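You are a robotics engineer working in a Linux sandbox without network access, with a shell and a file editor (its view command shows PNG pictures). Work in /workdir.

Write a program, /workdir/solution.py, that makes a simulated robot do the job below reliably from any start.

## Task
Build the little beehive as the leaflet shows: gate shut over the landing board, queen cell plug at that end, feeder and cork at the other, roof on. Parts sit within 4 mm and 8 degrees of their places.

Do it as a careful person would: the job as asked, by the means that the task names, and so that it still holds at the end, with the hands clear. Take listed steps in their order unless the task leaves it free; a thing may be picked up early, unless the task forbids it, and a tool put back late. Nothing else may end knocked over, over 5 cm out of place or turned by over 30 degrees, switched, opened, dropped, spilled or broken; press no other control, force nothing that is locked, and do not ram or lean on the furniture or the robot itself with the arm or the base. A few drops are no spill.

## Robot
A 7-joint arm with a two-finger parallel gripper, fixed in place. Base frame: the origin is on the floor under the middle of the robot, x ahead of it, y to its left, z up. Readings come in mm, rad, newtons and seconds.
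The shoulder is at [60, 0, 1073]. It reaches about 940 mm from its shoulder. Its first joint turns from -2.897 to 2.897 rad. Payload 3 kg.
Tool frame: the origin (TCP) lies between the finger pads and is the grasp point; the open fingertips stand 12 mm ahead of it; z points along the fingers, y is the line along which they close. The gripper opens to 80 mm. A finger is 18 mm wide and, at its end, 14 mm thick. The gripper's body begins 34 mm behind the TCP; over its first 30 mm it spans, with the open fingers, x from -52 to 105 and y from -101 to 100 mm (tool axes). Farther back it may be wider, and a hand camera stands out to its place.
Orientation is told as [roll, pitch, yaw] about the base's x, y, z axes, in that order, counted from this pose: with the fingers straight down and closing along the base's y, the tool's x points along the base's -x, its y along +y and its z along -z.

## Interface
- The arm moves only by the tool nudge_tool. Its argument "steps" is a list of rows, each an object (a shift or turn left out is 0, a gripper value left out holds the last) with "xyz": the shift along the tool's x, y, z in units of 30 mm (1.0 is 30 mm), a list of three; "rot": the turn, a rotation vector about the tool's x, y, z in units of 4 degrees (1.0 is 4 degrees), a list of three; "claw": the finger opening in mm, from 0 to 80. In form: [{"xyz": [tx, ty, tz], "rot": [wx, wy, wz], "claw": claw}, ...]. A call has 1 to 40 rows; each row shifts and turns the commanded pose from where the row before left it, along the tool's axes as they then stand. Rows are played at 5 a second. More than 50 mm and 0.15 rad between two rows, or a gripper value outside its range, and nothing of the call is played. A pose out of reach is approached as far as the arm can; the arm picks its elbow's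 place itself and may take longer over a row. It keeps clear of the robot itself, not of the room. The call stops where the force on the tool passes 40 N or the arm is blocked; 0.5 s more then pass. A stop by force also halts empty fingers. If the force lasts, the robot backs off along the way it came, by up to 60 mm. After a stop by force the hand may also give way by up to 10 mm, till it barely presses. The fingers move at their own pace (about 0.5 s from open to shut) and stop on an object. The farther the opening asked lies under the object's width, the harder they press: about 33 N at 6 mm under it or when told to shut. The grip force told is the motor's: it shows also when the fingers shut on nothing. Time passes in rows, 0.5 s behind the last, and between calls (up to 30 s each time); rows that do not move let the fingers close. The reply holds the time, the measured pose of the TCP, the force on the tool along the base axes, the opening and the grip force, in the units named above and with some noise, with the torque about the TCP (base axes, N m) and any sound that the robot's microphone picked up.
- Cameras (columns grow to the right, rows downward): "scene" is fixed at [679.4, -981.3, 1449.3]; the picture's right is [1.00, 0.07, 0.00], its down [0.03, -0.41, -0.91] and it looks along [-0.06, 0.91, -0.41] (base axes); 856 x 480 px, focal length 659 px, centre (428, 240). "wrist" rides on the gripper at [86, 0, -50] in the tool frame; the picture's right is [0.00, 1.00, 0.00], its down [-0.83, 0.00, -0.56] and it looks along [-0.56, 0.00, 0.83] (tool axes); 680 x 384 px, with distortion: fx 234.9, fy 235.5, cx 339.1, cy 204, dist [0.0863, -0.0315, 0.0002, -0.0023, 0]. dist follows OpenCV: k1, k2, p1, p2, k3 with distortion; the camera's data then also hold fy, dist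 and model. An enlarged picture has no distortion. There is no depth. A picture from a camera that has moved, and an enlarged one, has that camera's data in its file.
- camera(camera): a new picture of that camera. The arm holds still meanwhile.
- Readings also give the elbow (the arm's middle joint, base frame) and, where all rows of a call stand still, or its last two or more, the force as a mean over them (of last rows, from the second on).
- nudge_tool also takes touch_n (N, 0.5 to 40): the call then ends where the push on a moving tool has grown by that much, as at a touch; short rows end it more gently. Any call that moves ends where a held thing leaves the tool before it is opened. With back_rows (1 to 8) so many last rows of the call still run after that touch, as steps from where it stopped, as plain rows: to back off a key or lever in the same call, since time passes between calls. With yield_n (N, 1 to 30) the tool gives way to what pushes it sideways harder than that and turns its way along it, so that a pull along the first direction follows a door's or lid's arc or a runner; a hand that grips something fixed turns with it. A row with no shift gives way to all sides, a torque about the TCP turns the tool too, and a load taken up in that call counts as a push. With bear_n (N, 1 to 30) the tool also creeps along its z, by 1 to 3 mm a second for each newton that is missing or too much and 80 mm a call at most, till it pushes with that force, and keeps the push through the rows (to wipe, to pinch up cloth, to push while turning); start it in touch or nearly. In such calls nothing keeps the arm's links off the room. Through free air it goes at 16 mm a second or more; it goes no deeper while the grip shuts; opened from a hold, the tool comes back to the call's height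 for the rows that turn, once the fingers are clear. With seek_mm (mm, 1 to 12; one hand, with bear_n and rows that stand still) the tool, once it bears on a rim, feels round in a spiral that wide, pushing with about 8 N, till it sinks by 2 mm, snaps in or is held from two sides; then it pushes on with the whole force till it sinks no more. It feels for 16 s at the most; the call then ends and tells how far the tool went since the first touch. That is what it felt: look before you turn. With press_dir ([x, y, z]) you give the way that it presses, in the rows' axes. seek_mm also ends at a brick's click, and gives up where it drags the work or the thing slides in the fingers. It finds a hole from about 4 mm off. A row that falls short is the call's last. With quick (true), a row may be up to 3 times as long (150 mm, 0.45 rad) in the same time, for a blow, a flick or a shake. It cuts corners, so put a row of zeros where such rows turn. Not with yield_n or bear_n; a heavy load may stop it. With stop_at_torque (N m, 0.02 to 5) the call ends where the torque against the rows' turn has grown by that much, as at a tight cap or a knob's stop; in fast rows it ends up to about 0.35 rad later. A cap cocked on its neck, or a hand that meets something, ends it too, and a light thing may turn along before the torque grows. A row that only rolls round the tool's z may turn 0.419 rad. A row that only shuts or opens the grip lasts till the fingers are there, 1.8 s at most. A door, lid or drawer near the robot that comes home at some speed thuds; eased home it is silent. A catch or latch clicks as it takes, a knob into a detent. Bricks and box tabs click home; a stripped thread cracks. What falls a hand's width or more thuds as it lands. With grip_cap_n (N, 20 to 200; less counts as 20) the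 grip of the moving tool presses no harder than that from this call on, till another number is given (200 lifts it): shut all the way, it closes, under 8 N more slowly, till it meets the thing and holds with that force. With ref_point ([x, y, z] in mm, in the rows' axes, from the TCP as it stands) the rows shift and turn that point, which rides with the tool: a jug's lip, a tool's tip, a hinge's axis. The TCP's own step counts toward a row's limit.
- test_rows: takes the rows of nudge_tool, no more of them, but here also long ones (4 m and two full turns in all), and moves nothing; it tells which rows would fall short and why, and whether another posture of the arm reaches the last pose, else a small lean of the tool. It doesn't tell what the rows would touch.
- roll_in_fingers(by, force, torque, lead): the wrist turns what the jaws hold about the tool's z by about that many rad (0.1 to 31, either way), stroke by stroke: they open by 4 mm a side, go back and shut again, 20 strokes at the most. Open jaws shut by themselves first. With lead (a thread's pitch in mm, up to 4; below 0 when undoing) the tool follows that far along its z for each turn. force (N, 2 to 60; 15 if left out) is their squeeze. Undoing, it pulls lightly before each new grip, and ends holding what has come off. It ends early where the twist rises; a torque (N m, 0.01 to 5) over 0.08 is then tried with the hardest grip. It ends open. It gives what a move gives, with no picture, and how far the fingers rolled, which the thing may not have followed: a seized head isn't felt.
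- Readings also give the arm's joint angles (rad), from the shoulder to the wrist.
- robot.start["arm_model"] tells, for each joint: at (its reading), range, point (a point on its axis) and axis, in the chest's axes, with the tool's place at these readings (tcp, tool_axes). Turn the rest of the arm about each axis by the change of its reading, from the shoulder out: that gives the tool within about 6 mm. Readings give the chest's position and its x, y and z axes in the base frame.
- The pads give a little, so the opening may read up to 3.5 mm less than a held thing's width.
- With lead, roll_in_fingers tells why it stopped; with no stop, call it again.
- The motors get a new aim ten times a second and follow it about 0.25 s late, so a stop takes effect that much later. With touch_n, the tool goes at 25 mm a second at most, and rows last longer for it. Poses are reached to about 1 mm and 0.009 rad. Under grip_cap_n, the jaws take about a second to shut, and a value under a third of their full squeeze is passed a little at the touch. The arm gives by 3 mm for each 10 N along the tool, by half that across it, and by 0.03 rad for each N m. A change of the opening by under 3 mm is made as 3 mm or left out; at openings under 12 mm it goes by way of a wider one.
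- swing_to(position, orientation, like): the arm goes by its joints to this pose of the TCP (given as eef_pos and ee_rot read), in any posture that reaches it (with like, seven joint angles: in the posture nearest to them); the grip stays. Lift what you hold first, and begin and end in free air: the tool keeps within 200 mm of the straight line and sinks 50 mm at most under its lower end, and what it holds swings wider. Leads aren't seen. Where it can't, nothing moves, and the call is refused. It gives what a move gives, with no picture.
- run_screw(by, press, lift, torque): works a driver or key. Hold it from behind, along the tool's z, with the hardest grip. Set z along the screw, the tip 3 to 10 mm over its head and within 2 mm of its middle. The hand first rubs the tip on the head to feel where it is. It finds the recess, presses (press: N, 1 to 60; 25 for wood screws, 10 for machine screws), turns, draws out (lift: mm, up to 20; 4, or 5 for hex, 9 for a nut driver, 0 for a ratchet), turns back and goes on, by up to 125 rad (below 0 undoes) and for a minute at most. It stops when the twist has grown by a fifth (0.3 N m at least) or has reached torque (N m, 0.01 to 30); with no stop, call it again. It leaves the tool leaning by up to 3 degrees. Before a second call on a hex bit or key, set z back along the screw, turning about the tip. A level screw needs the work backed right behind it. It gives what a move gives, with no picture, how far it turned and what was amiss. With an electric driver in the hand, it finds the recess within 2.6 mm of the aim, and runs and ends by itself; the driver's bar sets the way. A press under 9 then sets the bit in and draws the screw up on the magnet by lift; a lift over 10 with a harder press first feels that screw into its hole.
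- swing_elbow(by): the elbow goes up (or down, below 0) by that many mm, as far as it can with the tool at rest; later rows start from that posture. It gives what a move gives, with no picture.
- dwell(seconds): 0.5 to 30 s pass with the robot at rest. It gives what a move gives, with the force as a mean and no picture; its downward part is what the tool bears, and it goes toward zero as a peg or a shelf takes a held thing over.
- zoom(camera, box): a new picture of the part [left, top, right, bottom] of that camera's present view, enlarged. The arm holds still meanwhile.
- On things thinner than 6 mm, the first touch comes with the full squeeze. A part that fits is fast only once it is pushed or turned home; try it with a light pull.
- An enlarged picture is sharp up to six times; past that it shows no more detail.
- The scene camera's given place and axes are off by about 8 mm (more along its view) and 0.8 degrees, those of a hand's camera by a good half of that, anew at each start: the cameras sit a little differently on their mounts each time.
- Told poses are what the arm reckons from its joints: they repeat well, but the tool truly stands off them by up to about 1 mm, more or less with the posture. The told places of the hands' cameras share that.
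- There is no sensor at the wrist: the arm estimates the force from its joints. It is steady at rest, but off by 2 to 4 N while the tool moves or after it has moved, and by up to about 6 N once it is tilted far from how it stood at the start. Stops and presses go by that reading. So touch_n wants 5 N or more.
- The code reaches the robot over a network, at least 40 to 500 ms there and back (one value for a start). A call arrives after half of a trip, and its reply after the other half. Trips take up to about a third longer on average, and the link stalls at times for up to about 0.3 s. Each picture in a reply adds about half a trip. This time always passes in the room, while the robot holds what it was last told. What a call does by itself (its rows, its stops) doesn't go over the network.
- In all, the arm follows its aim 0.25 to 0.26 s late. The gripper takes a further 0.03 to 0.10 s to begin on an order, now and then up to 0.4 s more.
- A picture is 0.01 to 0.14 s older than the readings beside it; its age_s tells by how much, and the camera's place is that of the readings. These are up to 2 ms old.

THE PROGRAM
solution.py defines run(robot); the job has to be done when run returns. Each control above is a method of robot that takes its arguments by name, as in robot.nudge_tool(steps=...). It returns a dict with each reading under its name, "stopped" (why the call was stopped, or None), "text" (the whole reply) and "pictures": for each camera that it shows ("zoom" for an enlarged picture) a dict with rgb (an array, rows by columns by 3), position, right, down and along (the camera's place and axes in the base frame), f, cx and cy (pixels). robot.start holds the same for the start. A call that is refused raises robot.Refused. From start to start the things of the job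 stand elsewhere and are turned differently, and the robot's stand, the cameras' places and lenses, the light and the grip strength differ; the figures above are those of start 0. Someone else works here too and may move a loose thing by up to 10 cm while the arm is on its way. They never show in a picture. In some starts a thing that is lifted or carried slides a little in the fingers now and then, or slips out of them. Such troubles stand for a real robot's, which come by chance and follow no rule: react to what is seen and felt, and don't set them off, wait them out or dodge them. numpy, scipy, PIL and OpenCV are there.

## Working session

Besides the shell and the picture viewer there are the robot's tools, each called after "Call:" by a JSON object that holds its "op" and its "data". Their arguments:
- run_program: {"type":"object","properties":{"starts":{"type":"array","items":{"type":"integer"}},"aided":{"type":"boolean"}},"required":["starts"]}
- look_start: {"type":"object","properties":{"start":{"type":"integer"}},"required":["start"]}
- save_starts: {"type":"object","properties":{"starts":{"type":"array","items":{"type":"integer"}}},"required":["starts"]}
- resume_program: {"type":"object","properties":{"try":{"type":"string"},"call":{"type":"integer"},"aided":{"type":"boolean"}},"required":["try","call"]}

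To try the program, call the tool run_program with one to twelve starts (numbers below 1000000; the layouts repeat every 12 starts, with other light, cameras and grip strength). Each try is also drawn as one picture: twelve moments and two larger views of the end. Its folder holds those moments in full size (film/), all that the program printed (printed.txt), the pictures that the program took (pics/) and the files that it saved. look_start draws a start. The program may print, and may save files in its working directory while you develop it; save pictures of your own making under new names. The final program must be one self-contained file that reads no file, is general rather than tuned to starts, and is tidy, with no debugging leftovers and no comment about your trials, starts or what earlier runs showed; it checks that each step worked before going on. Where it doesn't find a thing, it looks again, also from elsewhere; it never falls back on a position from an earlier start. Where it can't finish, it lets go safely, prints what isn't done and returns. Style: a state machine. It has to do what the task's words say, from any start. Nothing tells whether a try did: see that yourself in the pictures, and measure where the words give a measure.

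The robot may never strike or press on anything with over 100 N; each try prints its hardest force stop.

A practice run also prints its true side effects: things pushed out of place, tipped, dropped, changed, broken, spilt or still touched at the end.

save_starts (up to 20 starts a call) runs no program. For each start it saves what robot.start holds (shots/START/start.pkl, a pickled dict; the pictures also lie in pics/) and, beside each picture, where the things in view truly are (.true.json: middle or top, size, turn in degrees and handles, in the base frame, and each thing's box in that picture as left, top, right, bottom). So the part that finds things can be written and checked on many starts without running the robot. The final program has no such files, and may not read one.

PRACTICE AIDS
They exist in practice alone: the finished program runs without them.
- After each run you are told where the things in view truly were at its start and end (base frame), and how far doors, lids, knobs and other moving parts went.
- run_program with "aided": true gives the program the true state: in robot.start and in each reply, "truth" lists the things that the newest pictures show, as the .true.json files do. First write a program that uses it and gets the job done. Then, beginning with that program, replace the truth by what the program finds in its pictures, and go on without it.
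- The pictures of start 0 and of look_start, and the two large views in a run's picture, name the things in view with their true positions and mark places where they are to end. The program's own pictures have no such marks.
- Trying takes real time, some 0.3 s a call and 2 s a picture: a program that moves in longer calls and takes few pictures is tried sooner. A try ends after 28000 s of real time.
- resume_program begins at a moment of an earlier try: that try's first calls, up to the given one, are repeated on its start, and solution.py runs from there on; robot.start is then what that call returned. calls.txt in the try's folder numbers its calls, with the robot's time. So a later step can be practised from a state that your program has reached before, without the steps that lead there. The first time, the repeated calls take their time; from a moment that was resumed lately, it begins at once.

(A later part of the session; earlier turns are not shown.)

```bash
cd /workdir; ls; ls runs | tail -8; wc -l src/*
```

```text
__pycache__
dev
dryall
final_034.py
final_037.py
final_043.py
inj
lg
lgs
mk
mkfinal
pics
runs
shots
solution.py
src
src_023
src_024
src_029
src_031
src_032
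src_033
src_034
src_037
src_038
src_040
src_041
src_042
src_notch
start0
047_start209
047_start210
048_start199
048_start200
048_start202
048_start203
048_start208
048_start210
   228 src/10_geometry.py
   140 src/20_parts.py
   182 src/30_arm.py
   297 src/40_vision.py
   310 src/50_search.py
   421 src/60_scene.py
   520 src/70_plan.py
   589 src/80_build.py
  2687 total
```

```bash
cd /workdir; cat mk; cat mkfinal; cat dryall; cat dev/x_flip.py; diff -r src_042 src
```

```text
#!/bin/sh
# ./mk "dict(steps=4,setbacks=1,ck='/workdir/runs/x/ck33.pkl')"
cd /workdir; (cat src/*.py dev/devtail.py; echo "DEV=${1:-dict()}") > solution.py; python3 -m py_compile solution.py && wc -l solution.py
#!/usr/bin/env python3
# src/*.py without the dev calls -> solution.py (or the path given)
import ast, glob, re, sys, py_compile, collections
src = "\n\n\n".join(open(f).read().strip("\n") for f in sorted(glob.glob("/workdir/src/*.py"))) + "\n"
lines, drop = src.split("\n"), set()
for node in ast.walk(ast.parse(src)):
    if isinstance(node, ast.Expr) and isinstance(node.value, ast.Call) and getattr(node.value.func, "id", "") in ("log", "overlay", "checkpoint"):
        drop |= set(range(node.lineno - 1, node.end_lineno))
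out = "\n".join(l for k, l in enumerate(lines) if k not in drop)
out = re.sub(r"\n{4,}", "\n\n\n", out)
out = re.sub(r"\n+(# -{20,} .*)\n", r"\n\n\n\1\n", out)
path = sys.argv[1] if len(sys.argv) > 1 else "/workdir/solution.py"
open(path, "w").write(out)
py_compile.compile(path, doraise=True)
tree = ast.parse(out)
# checks: undefined names, unused names, unused locals
import builtins
top = set(dir(builtins))
for n in ast.walk(tree):
    if isinstance(n, (ast.FunctionDef, ast.ClassDef)): top.add(n.name)
    elif isinstance(n, ast.alias): top.add((n.asname or n.name).split(".")[0])
    elif isinstance(n, ast.Name) and isinstance(n.ctx, ast.Store): top.add(n.id)
    elif isinstance(n, ast.arg): top.add(n.arg)
    elif isinstance(n, ast.ExceptHandler) and n.name: top.add(n.name)
loads = collections.Counter([n.id for n in ast.walk(tree) if isinstance(n, ast.Name) and isinstance(n.ctx, ast.Load)] + [n.attr for n in ast.walk(tree) if isinstance(n, ast.Attribute) and isinstance(n.ctx, ast.Load)])
print("undefined:", {n.id for n in ast.walk(tree) if isinstance(n, ast.Name) and n.id not in top})
print("unused defs:", [n.name for n in ast.walk(tree) if isinstance(n, (ast.FunctionDef, ast.ClassDef)) and not loads[n.name] and not n.name.startswith("__")])
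print("unused attrs:", {n.attr for n in ast.walk(tree) if isinstance(n, ast.Attribute) and isinstance(n.ctx, ast.Store) and not loads[n.attr]})
print("unused globals:", {n.id for s in tree.body if isinstance(s, ast.Assign) for n in ast.walk(s) if isinstance(n, ast.Name) and isinstance(n.ctx, ast.Store) and not loads[n.id]})
for f in ast.walk(tree):
    if isinstance(f, ast.FunctionDef):
        used = {n.id for n in ast.walk(f) if isinstance(n, ast.Name) and isinstance(n.ctx, ast.Load)}
        idle = ({n.id for n in ast.walk(f) if isinstance(n, ast.Name) and isinstance(n.ctx, ast.Store)} | {a.arg for a in f.args.args}) - used - {"_"}
        if idle: print("unused in", f.name, idle)
ls = out.split("\n")
print(len(ls), "lines; longest", max(map(len, ls)), "; over 120:", sum(len(l) > 120 for l in ls))
#!/bin/sh
cd /workdir; export OMP_NUM_THREADS=1
(for n in 00 02 04 06 08 10; do python3 dev/dry.py dev/L2/ck10$n.pkl > /tmp/dry$n.txt 2>&1; done) &
for n in 01 03 05 07 09 11; do python3 dev/dry.py dev/L2/ck10$n.pkl > /tmp/dry$n.txt 2>&1; done; wait
for n in 00 01 02 03 04 05 06 07 08 09 10 11; do printf "$n:$(grep -c . /tmp/dry$n.txt) $(grep -E 'NO DRAG|MISSING|Error' /tmp/dry$n.txt) $(tail -1 /tmp/dry$n.txt | cut -c1-4) | "; done
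# dev: have the planner lay the first cover on its back, then let the normal program go on
_berths=Builder.berths
FLIPPED=[]
def berths(self):
    if self.step.name!='first cover' or FLIPPED: return _berths(self)
    if self.part.pose[2,2]<-0.9:
        FLIPPED.append(1);log('FLIPPED');self.moves=0;return _berths(self)
    sc=self.scene;lie=laid('cover','x',180)
    places=[shift(*s)@turn('z',y)@lie for s in sc.free_spots(sc.middle,40,100)[:10] for y in ALL_ROUND]
    return [Berth(None,p,(25,),tolerance=(1.5,1.5),opening=10,room=1.2,force=5) for p in places if sc.room_for(self.part.shape,raised(p,10),[self.part],9)>7][:24]
Builder.berths=berths
diff -r src_042/20_parts.py src/20_parts.py
117c117
< ON_END = {"side": 90, "entrance": 90, "blue": 90, "frame": 78.1, "feeder": 74.4}
---
> ON_END = {"side": 90, "entrance": 90, "blue": 90, "frame": 78.1, "feeder": 74.4, "cover": 90}
diff -r src_042/60_scene.py src/60_scene.py
99,102c99,100
<     def inland(self, tool):
<         """A low way from the pose that takes a small load away from the table's edge before it is lifted high."""
<         def worth(end):
<             return min(self.depth_in_kit(apply(end @ self.load.pose, self.load.shape.middle)), 110)
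---
>     def clear(self, poses):
>         return all(self.room_at(pose, 13) > 12 for pose in poses)
104,111c102,119
<         if self.load and self.load.kind in ("gate", *PEGS) and self.lowest(tool) < 80:
<             ends = [(length, shift(*length * turn("z", yaw)[:3, 0] + 15 * UP) @ tool)
<                     for length in (40, 70, 100, 140) for yaw in range(0, 360, 20)]
<             for _, end in sorted(ends, key=lambda pair: pair[0] / 10 - worth(pair[1])):
<                 poses = [] if worth(end) < worth(tool) + 20 else divide(tool, [end, self.cruising(end)], 20, 12)
<                 if poses and all(self.room_at(pose, 13) > 12 and self.arm.leeway(pose)[0] > 4 for pose in poses):
<                     return [tool, end]
<         return [tool]
---
>     def inland(self, tool, step=25):
>         """A low way from the pose that takes a small load away from the table's edge before it is lifted high."""
>         def worth(way):
>             depth = self.depth_in_kit(apply(way[-1] @ self.load.pose, self.load.shape.middle))
>             return min(depth, 110) - sum(apart(a, b)[0] for a, b in zip(way, way[1:])) / 8
> 
>         if not self.load or self.load.kind not in ("gate", *PEGS) or self.lowest(tool) > 80:
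>             return [tool]
>         low = self.lifted(tool, 58)
>         ways, seen = [((0, 0), [low])], set()
>         for (x, y), way in ways:
>             for cell in {(x + a, y + b) for a in (-1, 0, 1) for b in (-1, 0, 1)} - seen if len(way) < 13 else ():
>                 seen.add(cell)
>                 pose = shift(*np.multiply(cell, step)) @ low
>                 if worth([pose]) > min(worth([low]), 0) - 15 and min(self.arm.leeway(pose)) > 4 and self.clear([pose]):
>                     ways.append((cell, way + [pose]))
>         return next((way for way in sorted((way for _, way in ways), key=worth, reverse=True)
>                      if self.clear(divide(way[-1], [self.cruising(way[-1])], 20))), [tool])
116,118c124,125
<         if goal[2, 2] < -0.93 or apart(start, goal)[0] < 100:
<             if all(self.room_at(pose, 13) > 12 for pose in divide(start, direct, 25, 12)):
<                 return direct
---
>         if (goal[2, 2] < -0.93 or apart(start, goal)[0] < 100) and self.clear(divide(start, direct, 25, 12)):
>             return direct
120c127,130
<         for extra, inward in itertools.product((0, 50, 120), (0, 70, 150)):
---
>         direct = self.arm.arc(low[-1], goal)
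>         if len(low) > 1 and goal[2, 2] < -0.93 and self.clear(divide(low[-1], direct, 25, 12)):
>             return low + direct
>         for extra, inward in itertools.product((0, 50, 120, 200), (0, 70, 150)):
125,126c135,136
<             if all(self.room_at(pose, 13) > 12 for pose in divide(first, way, 30, 15)):
<                 return low[1:] + way + [goal]
---
>             if self.clear(divide(first, way, 30, 15)):
>                 return low + way + [goal]
258a269
>         alike = [other.middle for other in others if other.kind == body.kind and not other.lost]
260c271,272
<                  for merit, other in found if self.depth_in_kit(other.middle) > -FENCE]
---
>                  for merit, other in found if self.depth_in_kit(other.middle) > -FENCE
>                  and all(np.linalg.norm(other.middle - place) > 10 for place in alike)]
diff -r src_042/70_plan.py src/70_plan.py
78a79,86
> def cover_holds():
>     """Grips across a cover; those aslant, from either face, stand it on end and so turn it over."""
>     aslant = top_holds(15.8, 14.2, 57, 67, (-35, 35, -45, 45, -55, 55), (0, -40, 40), 4)
>     return top_holds(15.8, 10.8, 57, 67, (0, -15, 15), (0, -25, 25, -45, 45)) + aslant + [
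>         Hold(shift(z=15.8) @ turn("x", 180) @ hold.pose, 57, 67, hold.cost)
>         for hold in aslant + top_holds(15.8, 14.2, 57, 67, (0,), (0, -40, 40), 4)]
> 
> 
152c160
<     "cover": top_holds(15.8, 10.8, 57, 67, (0, -15, 15), (0, -25, 25, -45, 45)),
---
>     "cover": cover_holds(),
208c216
<         return body.pose[2, 2] > 0.9
---
>         return abs(body.pose[2, 2]) > 0.9
282a291,292
>         if part.kind == "cover" and pose[2, 2] < -0.5:
>             stances += [laid("cover", "x", 180)]
386c396
<         if scene.depth_in_kit(middle) < min(scene.depth_in_kit(part.middle) - 1, -30):
---
>         if scene.depth_in_kit(middle) < min(scene.depth_in_kit(part.middle) - 1, 55 if part.kind == "hive" else -30):
394c404
<         if part.kind in ("roof", "cover"):
---
>         if part.kind in ("roof", "cover") and part.pose[2, 2] > 0:
diff -r src_042/80_build.py src/80_build.py
267c267,268
<             self.part.pose, self.part.held = self.arm.pose @ self.part.pose, False
---
>             below = raised(self.arm.pose, -self.scene.lowest(self.arm.pose))
>             self.part.pose, self.part.held = below @ self.part.pose, False
537a539,540
>             if arm.stopped and not self.berth.anchor:
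>                 self.planner.uneven.append(self.berth.pose)
```

Call:
{"op": "resume_program", "data": {"try": "047_start203", "call": 431, "aided": true}}

```text
start 203: the program ran to its end; ended at 2820 s after 891 calls; force stops 0; side effects: none; picture: runs/049_start203/film.png
truly, at the start (base frame, mm): hive floor middle [491.0, 423.0, 816.0], turned 128.0 degrees; notched side wall middle [350.0, 548.0, 790.0], turned -45.0 degrees; notched side wall middle [400.0, 598.0, 790.0], turned -45.0 degrees; blue end wall middle [449.0, 647.0, 804.0], turned -45.0 degrees; entrance wall middle [286.0, 484.0, 804.0], turned -45.0 degrees; wax frame middle [177.0, 622.0, 782.0], turned -45.0 degrees; wax frame middle [269.0, 714.0, 782.0], turned -45.0 degrees; red feeder middle [398.0, 769.0, 782.0], turned 137.0 degrees; entrance gate middle [576.0, 292.0, 745.0], turned 117.0 degrees; cover board middle [696.0, 382.0, 748.0], turned 48.0 degrees; cover board middle [723.0, 175.0, 748.0], turned -45.0 degrees; queen cell plug middle [578.0, 191.0, 750.0], turned -31.0 degrees; cork stopper middle [661.0, 110.0, 773.0], turned -45.0 degrees; hive roof middle [913.0, 274.0, 766.0], turned 87.0 degrees
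truly, at the end (base frame, mm): hive floor middle [494.0, 426.0, 816.0], turned 128.0 degrees; notched side wall middle [443.0, 468.0, 814.0], turned -142.0 degrees; notched side wall middle [523.0, 364.0, 814.0], turned -142.0 degrees; blue end wall middle [424.0, 371.0, 828.0], turned -52.0 degrees; entrance wall middle [544.0, 464.0, 828.0], turned 128.0 degrees; wax frame middle [519.0, 443.0, 820.0], turned -53.0 degrees; wax frame middle [494.0, 426.0, 820.0], turned -52.0 degrees; wax frame middle [471.0, 406.0, 820.0], turned -52.0 degrees; red feeder middle [447.0, 389.0, 820.0], turned 128.0 degrees; entrance gate middle [554.0, 471.0, 809.0], turned 128.0 degrees; cover board middle [696.0, 382.0, 748.0], turned 48.0 degrees; cover board middle [754.0, 202.0, 748.0], turned 92.0 degrees; queen cell plug middle [578.0, 191.0, 750.0], turned -31.0 degrees; cork stopper middle [661.0, 110.0, 773.0], turned -45.0 degrees; hive roof middle [913.0, 274.0, 766.0], turned 87.0 degrees
Setback: the first cover does not get to its place
Setback: the first cover does not get to its place
Setback: the first cover does not get to its place
Setback: the first cover does not get to its place
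Setback: the first cover does not get to its place
Setback: the first cover does not get to its place
Setback: the first cover does not get to its place
Setback: the first cover does not get to its place
Setback: the first cover does not get to its place
Not done: first cover, second cover
```

```bash
cd /workdir; cut -c1-200 runs/049_start203/log.txt | head -120
```

```text
[1 476s] STATE choose None
[1 476s] CHECKPOINT 432 9 table 739.9
[1 476s] STATE locate first cover
[1 476s] STATE plan first cover
[2 505s]   RESCUE 59.471919342749175
[2 505s]   route hold [  -2.31    0.03   15.     11.19 -179.65   -0.  ] tool polar [ 14.62 686.45 754.92   0.     0.   127.88] berth None [ 24.2  630.63 754.91   0.     0.   125.8 ]
[2 505s] STATE grasp first cover
[5 508s]   sight cover 0.98 [-0.13  0.15 -0.17 -0.05 -0.11  0.1 ]
[8 512s]   gap 58.8 squeeze 31.0
[10 514s]   in hand 0.77 [ 0.81  0.22  0.63 -0.09  0.05  0.06]
[10 514s] STATE carry first cover
[11 515s] STATE insert first cover
[13 517s]   in hand 0.79 [0.8  0.26 0.58 0.17 0.06 0.06]
[13 517s]   line 30 miss [0.92 0.94] [-0.79 -0.6  -0.68 -0.42 -0.01 -0.24]
[14 519s]   down [0. 0. 0.] height 0.0 [-0.5  0.7 -1.5]
[14 519s] STATE release first cover
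[17 521s] STATE recover first cover
[23 529s]   elbow [ 0.74  0.42 -0.38  1.8   0.45  1.11  0.94] [-13.  35.  -3.]
[24 529s]   elbow [ 0.74  0.42 -0.38  1.8   0.45  1.11  0.94] [-14.  35.  -3.]
[31 549s]   elbow [ 0.78  0.5  -0.41  1.86  0.52  0.9   1.13] [-19.  45.  -5.]
[32 550s]   elbow [ 0.54  0.47 -0.14  1.87  0.36  0.86  1.23] [-7. 15. -1.]
[38 557s]   elbow [-0.05  0.49  0.48  1.99 -0.47  0.55 -2.65] [ 25. -57.  -8.]
[39 557s]   elbow [ 0.21  0.44  0.21  2.   -0.24  0.51 -2.8 ] [ 11. -24.  -2.]
[40 566s]   refind cover [635. 260. 748.] (np.float64(0.94), array([635., 260., 747.]), array([ 0., -0.,  1.]))
[40 566s]   refound cover [635. 260. 747.] up [ 0. -0.  1.]
[40 566s] STATE locate first cover
[40 566s] STATE plan first cover
[41 594s]   RESCUE 57.15573661944302
[41 594s]   route hold [ -18.94   -0.01   14.93 -179.86    0.22    0.25] tool polar [ 22.87 640.08 754.43  -0.    -0.   -60.37] berth None [ 14.87 686.9  755.08   0.     0.   105.13]
[41 594s] STATE grasp first cover
[43 599s]   elbow [ 0.88  0.7  -0.52  1.83  0.49  0.73  0.76] [-35.  76. -14.]
[44 600s]   elbow [ 0.8   0.68 -0.42  1.84  0.4   0.71  0.81] [-28.  62.  -9.]
[45 601s]   sight cover 1.03 [ 0.08 -0.18  0.09  0.13  0.06  0.03]
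[48 604s]   gap 56.5 squeeze 31.1
[50 606s]   in hand 0.68 [ 0.32  0.01  0.34 -0.7  -0.28  0.2 ]
[50 606s] STATE carry first cover
[51 615s] STATE insert first cover
[53 616s]   in hand 0.87 [ 0.52  0.18  0.32 -0.18 -0.47  0.19]
[53 616s]   line 30 miss [0.73 1.5 ] [-0.4  -0.54  0.27  0.18  0.41 -0.65]
[54 619s]   down [0. 0. 0.] height -0.1 [ 0.1  0.  -0.3]
[54 619s] STATE release first cover
[57 622s] STATE recover first cover
[63 629s]   elbow [ 0.49  0.62 -0.38  1.49  0.5   1.23  0.95] [-8. 41. -5.]
[64 630s]   elbow [ 0.27  0.59 -0.09  1.5   0.33  1.19  1.04] [-2. 10. -1.]
[77 656s]   elbow [-0.23  0.67  0.53  1.71 -0.54  0.69 -2.64] [ 17. -74. -13.]
[78 657s]   elbow [-0.1   0.63  0.37  1.72 -0.39  0.65 -2.72] [ 12. -51.  -7.]
[79 666s]   refind cover [734. 161. 747.] (np.float64(0.94), array([733., 161., 747.]), array([-0.,  0.,  1.]))
[79 666s]   refound cover [733. 161. 747.] up [-0.  0.  1.]
[79 666s] STATE locate first cover
[79 666s] STATE plan first cover
[80 689s]   RESCUE 59.4391724002071
[80 689s]   route hold [ 22.37   0.04  14.93 179.53 -10.88   0.02] tool polar [ 15.2  686.61 754.27  -0.    -0.   -82.7 ] berth None [ 25.6  606.4  754.91   0.     0.    94.4 ]
[80 689s] STATE grasp first cover
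[83 694s]   elbow [ 0.61  0.79 -0.41  1.62  0.39  0.81  1.23] [-18.  61. -10.]
[84 695s]   elbow [ 0.51  0.76 -0.28  1.63  0.26  0.79  1.3 ] [-12.  42.  -4.]
[85 696s]   sight cover 1.0 [-0.34 -0.1   0.15 -0.11  0.05  0.  ]
[88 699s]   gap 58.5 squeeze 30.7
[90 701s]   in hand 0.68 [-0.16  0.14  0.46  0.05 -0.19  0.2 ]
[90 701s] STATE carry first cover
[92 710s] STATE insert first cover
[94 711s]   in hand 0.78 [-0.04  0.2   0.5   0.21 -0.37  0.31]
[94 711s]   line 30 miss [0.8  1.02] [-0.65 -0.55 -0.84  0.21  0.11 -0.29]
[95 714s]   down [0. 0. 0.] height 0.5 [-1.   0.8 -0.9]
[95 714s] STATE release first cover
[98 716s] STATE recover first cover
[117 748s]   elbow [-0.04  0.42  0.52  2.1  -0.48  0.5  -2.62] [ 29. -55.  -7.]
[118 748s]   elbow [ 0.21  0.38  0.26  2.12 -0.28  0.46 -2.76] [ 14. -26.  -2.]
[119 757s]   refind cover [592. 281. 748.] (np.float64(1.01), array([592., 280., 748.]), array([-0., -0.,  1.]))
[119 758s]   refound cover [592. 280. 748.] up [-0. -0.  1.]
[119 758s] STATE locate first cover
[119 758s] STATE plan first cover
[120 788s]   RESCUE 60.06590618818029
[120 788s]   route hold [ 18.09  -0.06  14.99 -13.24 179.41   0.05] tool polar [ 26.07 604.56 754.62  -0.    -0.   -71.07] berth None [ 16.44 695.22 755.03   0.     0.   103.56]
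[120 788s] STATE grasp first cover
[122 793s]   elbow [ 0.94  0.61 -0.49  1.98  0.45  0.66  0.95] [-35.  69. -11.]
[123 794s]   elbow [ 0.8   0.57 -0.35  1.99  0.32  0.63  1.03] [-25.  47.  -5.]
[124 795s]   sight cover 1.07 [-0.09  0.1  -0.18  0.02 -0.07 -0.05]
[127 798s]   gap 57.8 squeeze 30.5
[129 800s]   SLID
[129 800s]   in hand 0.46 [ 2.07 -0.88 -0.95  0.17 -6.61 -0.67]
[129 800s] STATE carry first cover
[130 808s] STATE insert first cover
[132 809s]   in hand 0.54 [ 2.06 -0.68 -0.98  0.29 -5.89 -1.16]
[132 809s]   line 30 miss [1.98 1.58] [ 1.29 -0.39  0.18 -0.12  0.9   0.84]
[133 812s]   down [0. 0. 0.] height 2.4 [-1.2  0.6  2.4]
[133 812s] STATE release first cover
[136 815s] STATE recover first cover
[149 839s]   elbow [ 0.51  0.69 -0.33  1.54  0.49  1.02  1.19] [-10.  42.  -5.]
[150 839s]   elbow [ 0.34  0.66 -0.12  1.55  0.34  0.98  1.26] [-3. 16. -1.]
[156 847s]   elbow [-0.18  0.68  0.51  1.68 -0.55  0.69 -2.64] [ 19. -71. -12.]
[157 847s]   elbow [-0.05  0.64  0.36  1.7  -0.4   0.66 -2.72] [ 14. -50.  -6.]
[158 857s]   refind cover [735. 182. 748.] (0.96, array([735., 181., 747.]), array([ 0., -0.,  1.]))
[158 858s]   refound cover [735. 181. 747.] up [ 0. -0.  1.]
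[158 858s] STATE locate first cover
[158 858s] STATE plan first cover
[159 889s]   RESCUE 58.4596431268526
[159 889s]   route hold [  18.39   -0.01   15.01   -6.35 -179.86   -0.03] tool polar [ 16.51 695.41 754.34   0.     0.    95.99] berth None [ 25.69 617.97 754.97   0.     0.   124.31]
[159 889s] STATE grasp first cover
[162 892s]   sight cover 1.0 [0.16 0.35 0.05 0.09 0.01 0.01]
[165 896s]   gap 57.2 squeeze 30.4
[167 898s]   in hand 0.90 [-0.37  0.18  0.78 -0.26 -0.2   0.28]
[167 898s] STATE carry first cover
[168 903s]   elbow [ 0.19  0.68  0.26  1.92 -0.3   0.58 -1.97] [ 20. -43.  -4.]
[169 903s]   elbow [ 0.19  0.67  0.26  1.93 -0.3   0.58 -1.97] [ 20. -43.  -4.]
[169 903s] STATE insert first cover
[171 906s]   SWUNG 0.6 [-0.12  0.99  2.11 -0.13  0.92  1.35]
[171 906s]   in hand 0.56 [-0.48  0.65  2.58 -0.15  1.31  2.17]
[171 906s]   line 30 miss [2.29 5.14] [ 0.79  2.13 -2.37  0.33  1.33 -2.13]
[173 909s]   SLID
[173 909s]   in hand 0.87 [-0.71  0.16  1.29 -0.35 -2.97  3.7 ]
[173 909s]   line 30 miss [2.73 3.22] [ 1.44  0.17  0.13 -0.2  -3.98 -2.1 ]
[175 911s]   in hand 0.87 [-0.76  0.13  1.33 -0.39 -2.93  3.73]
[175 911s]   line 30 miss [0.74 1.96] [ 0.25  0.69 -0.09  0.17 -1.72 -0.9 ]
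[176 914s]   down [0. 0. 0.] height 0.9 [0.9 0.9 1.1]
[176 914s] STATE release first cover
[179 916s] STATE recover first cover
[198 951s]   elbow [-0.09  0.5   0.53  1.99 -0.5   0.56 -2.62] [ 28. -63.  -9.]
[199 951s]   elbow [ 0.09  0.46  0.34  2.   -0.34  0.53 -2.73] [ 17. -38.  -4.]
[200 960s]   refind cover [633. 260. 748.] (0.99, array([633., 260., 748.]), array([-0.,  0.,  1.]))
[200 960s]   refound cover [633. 260. 748.] up [-0.  0.  1.]
```

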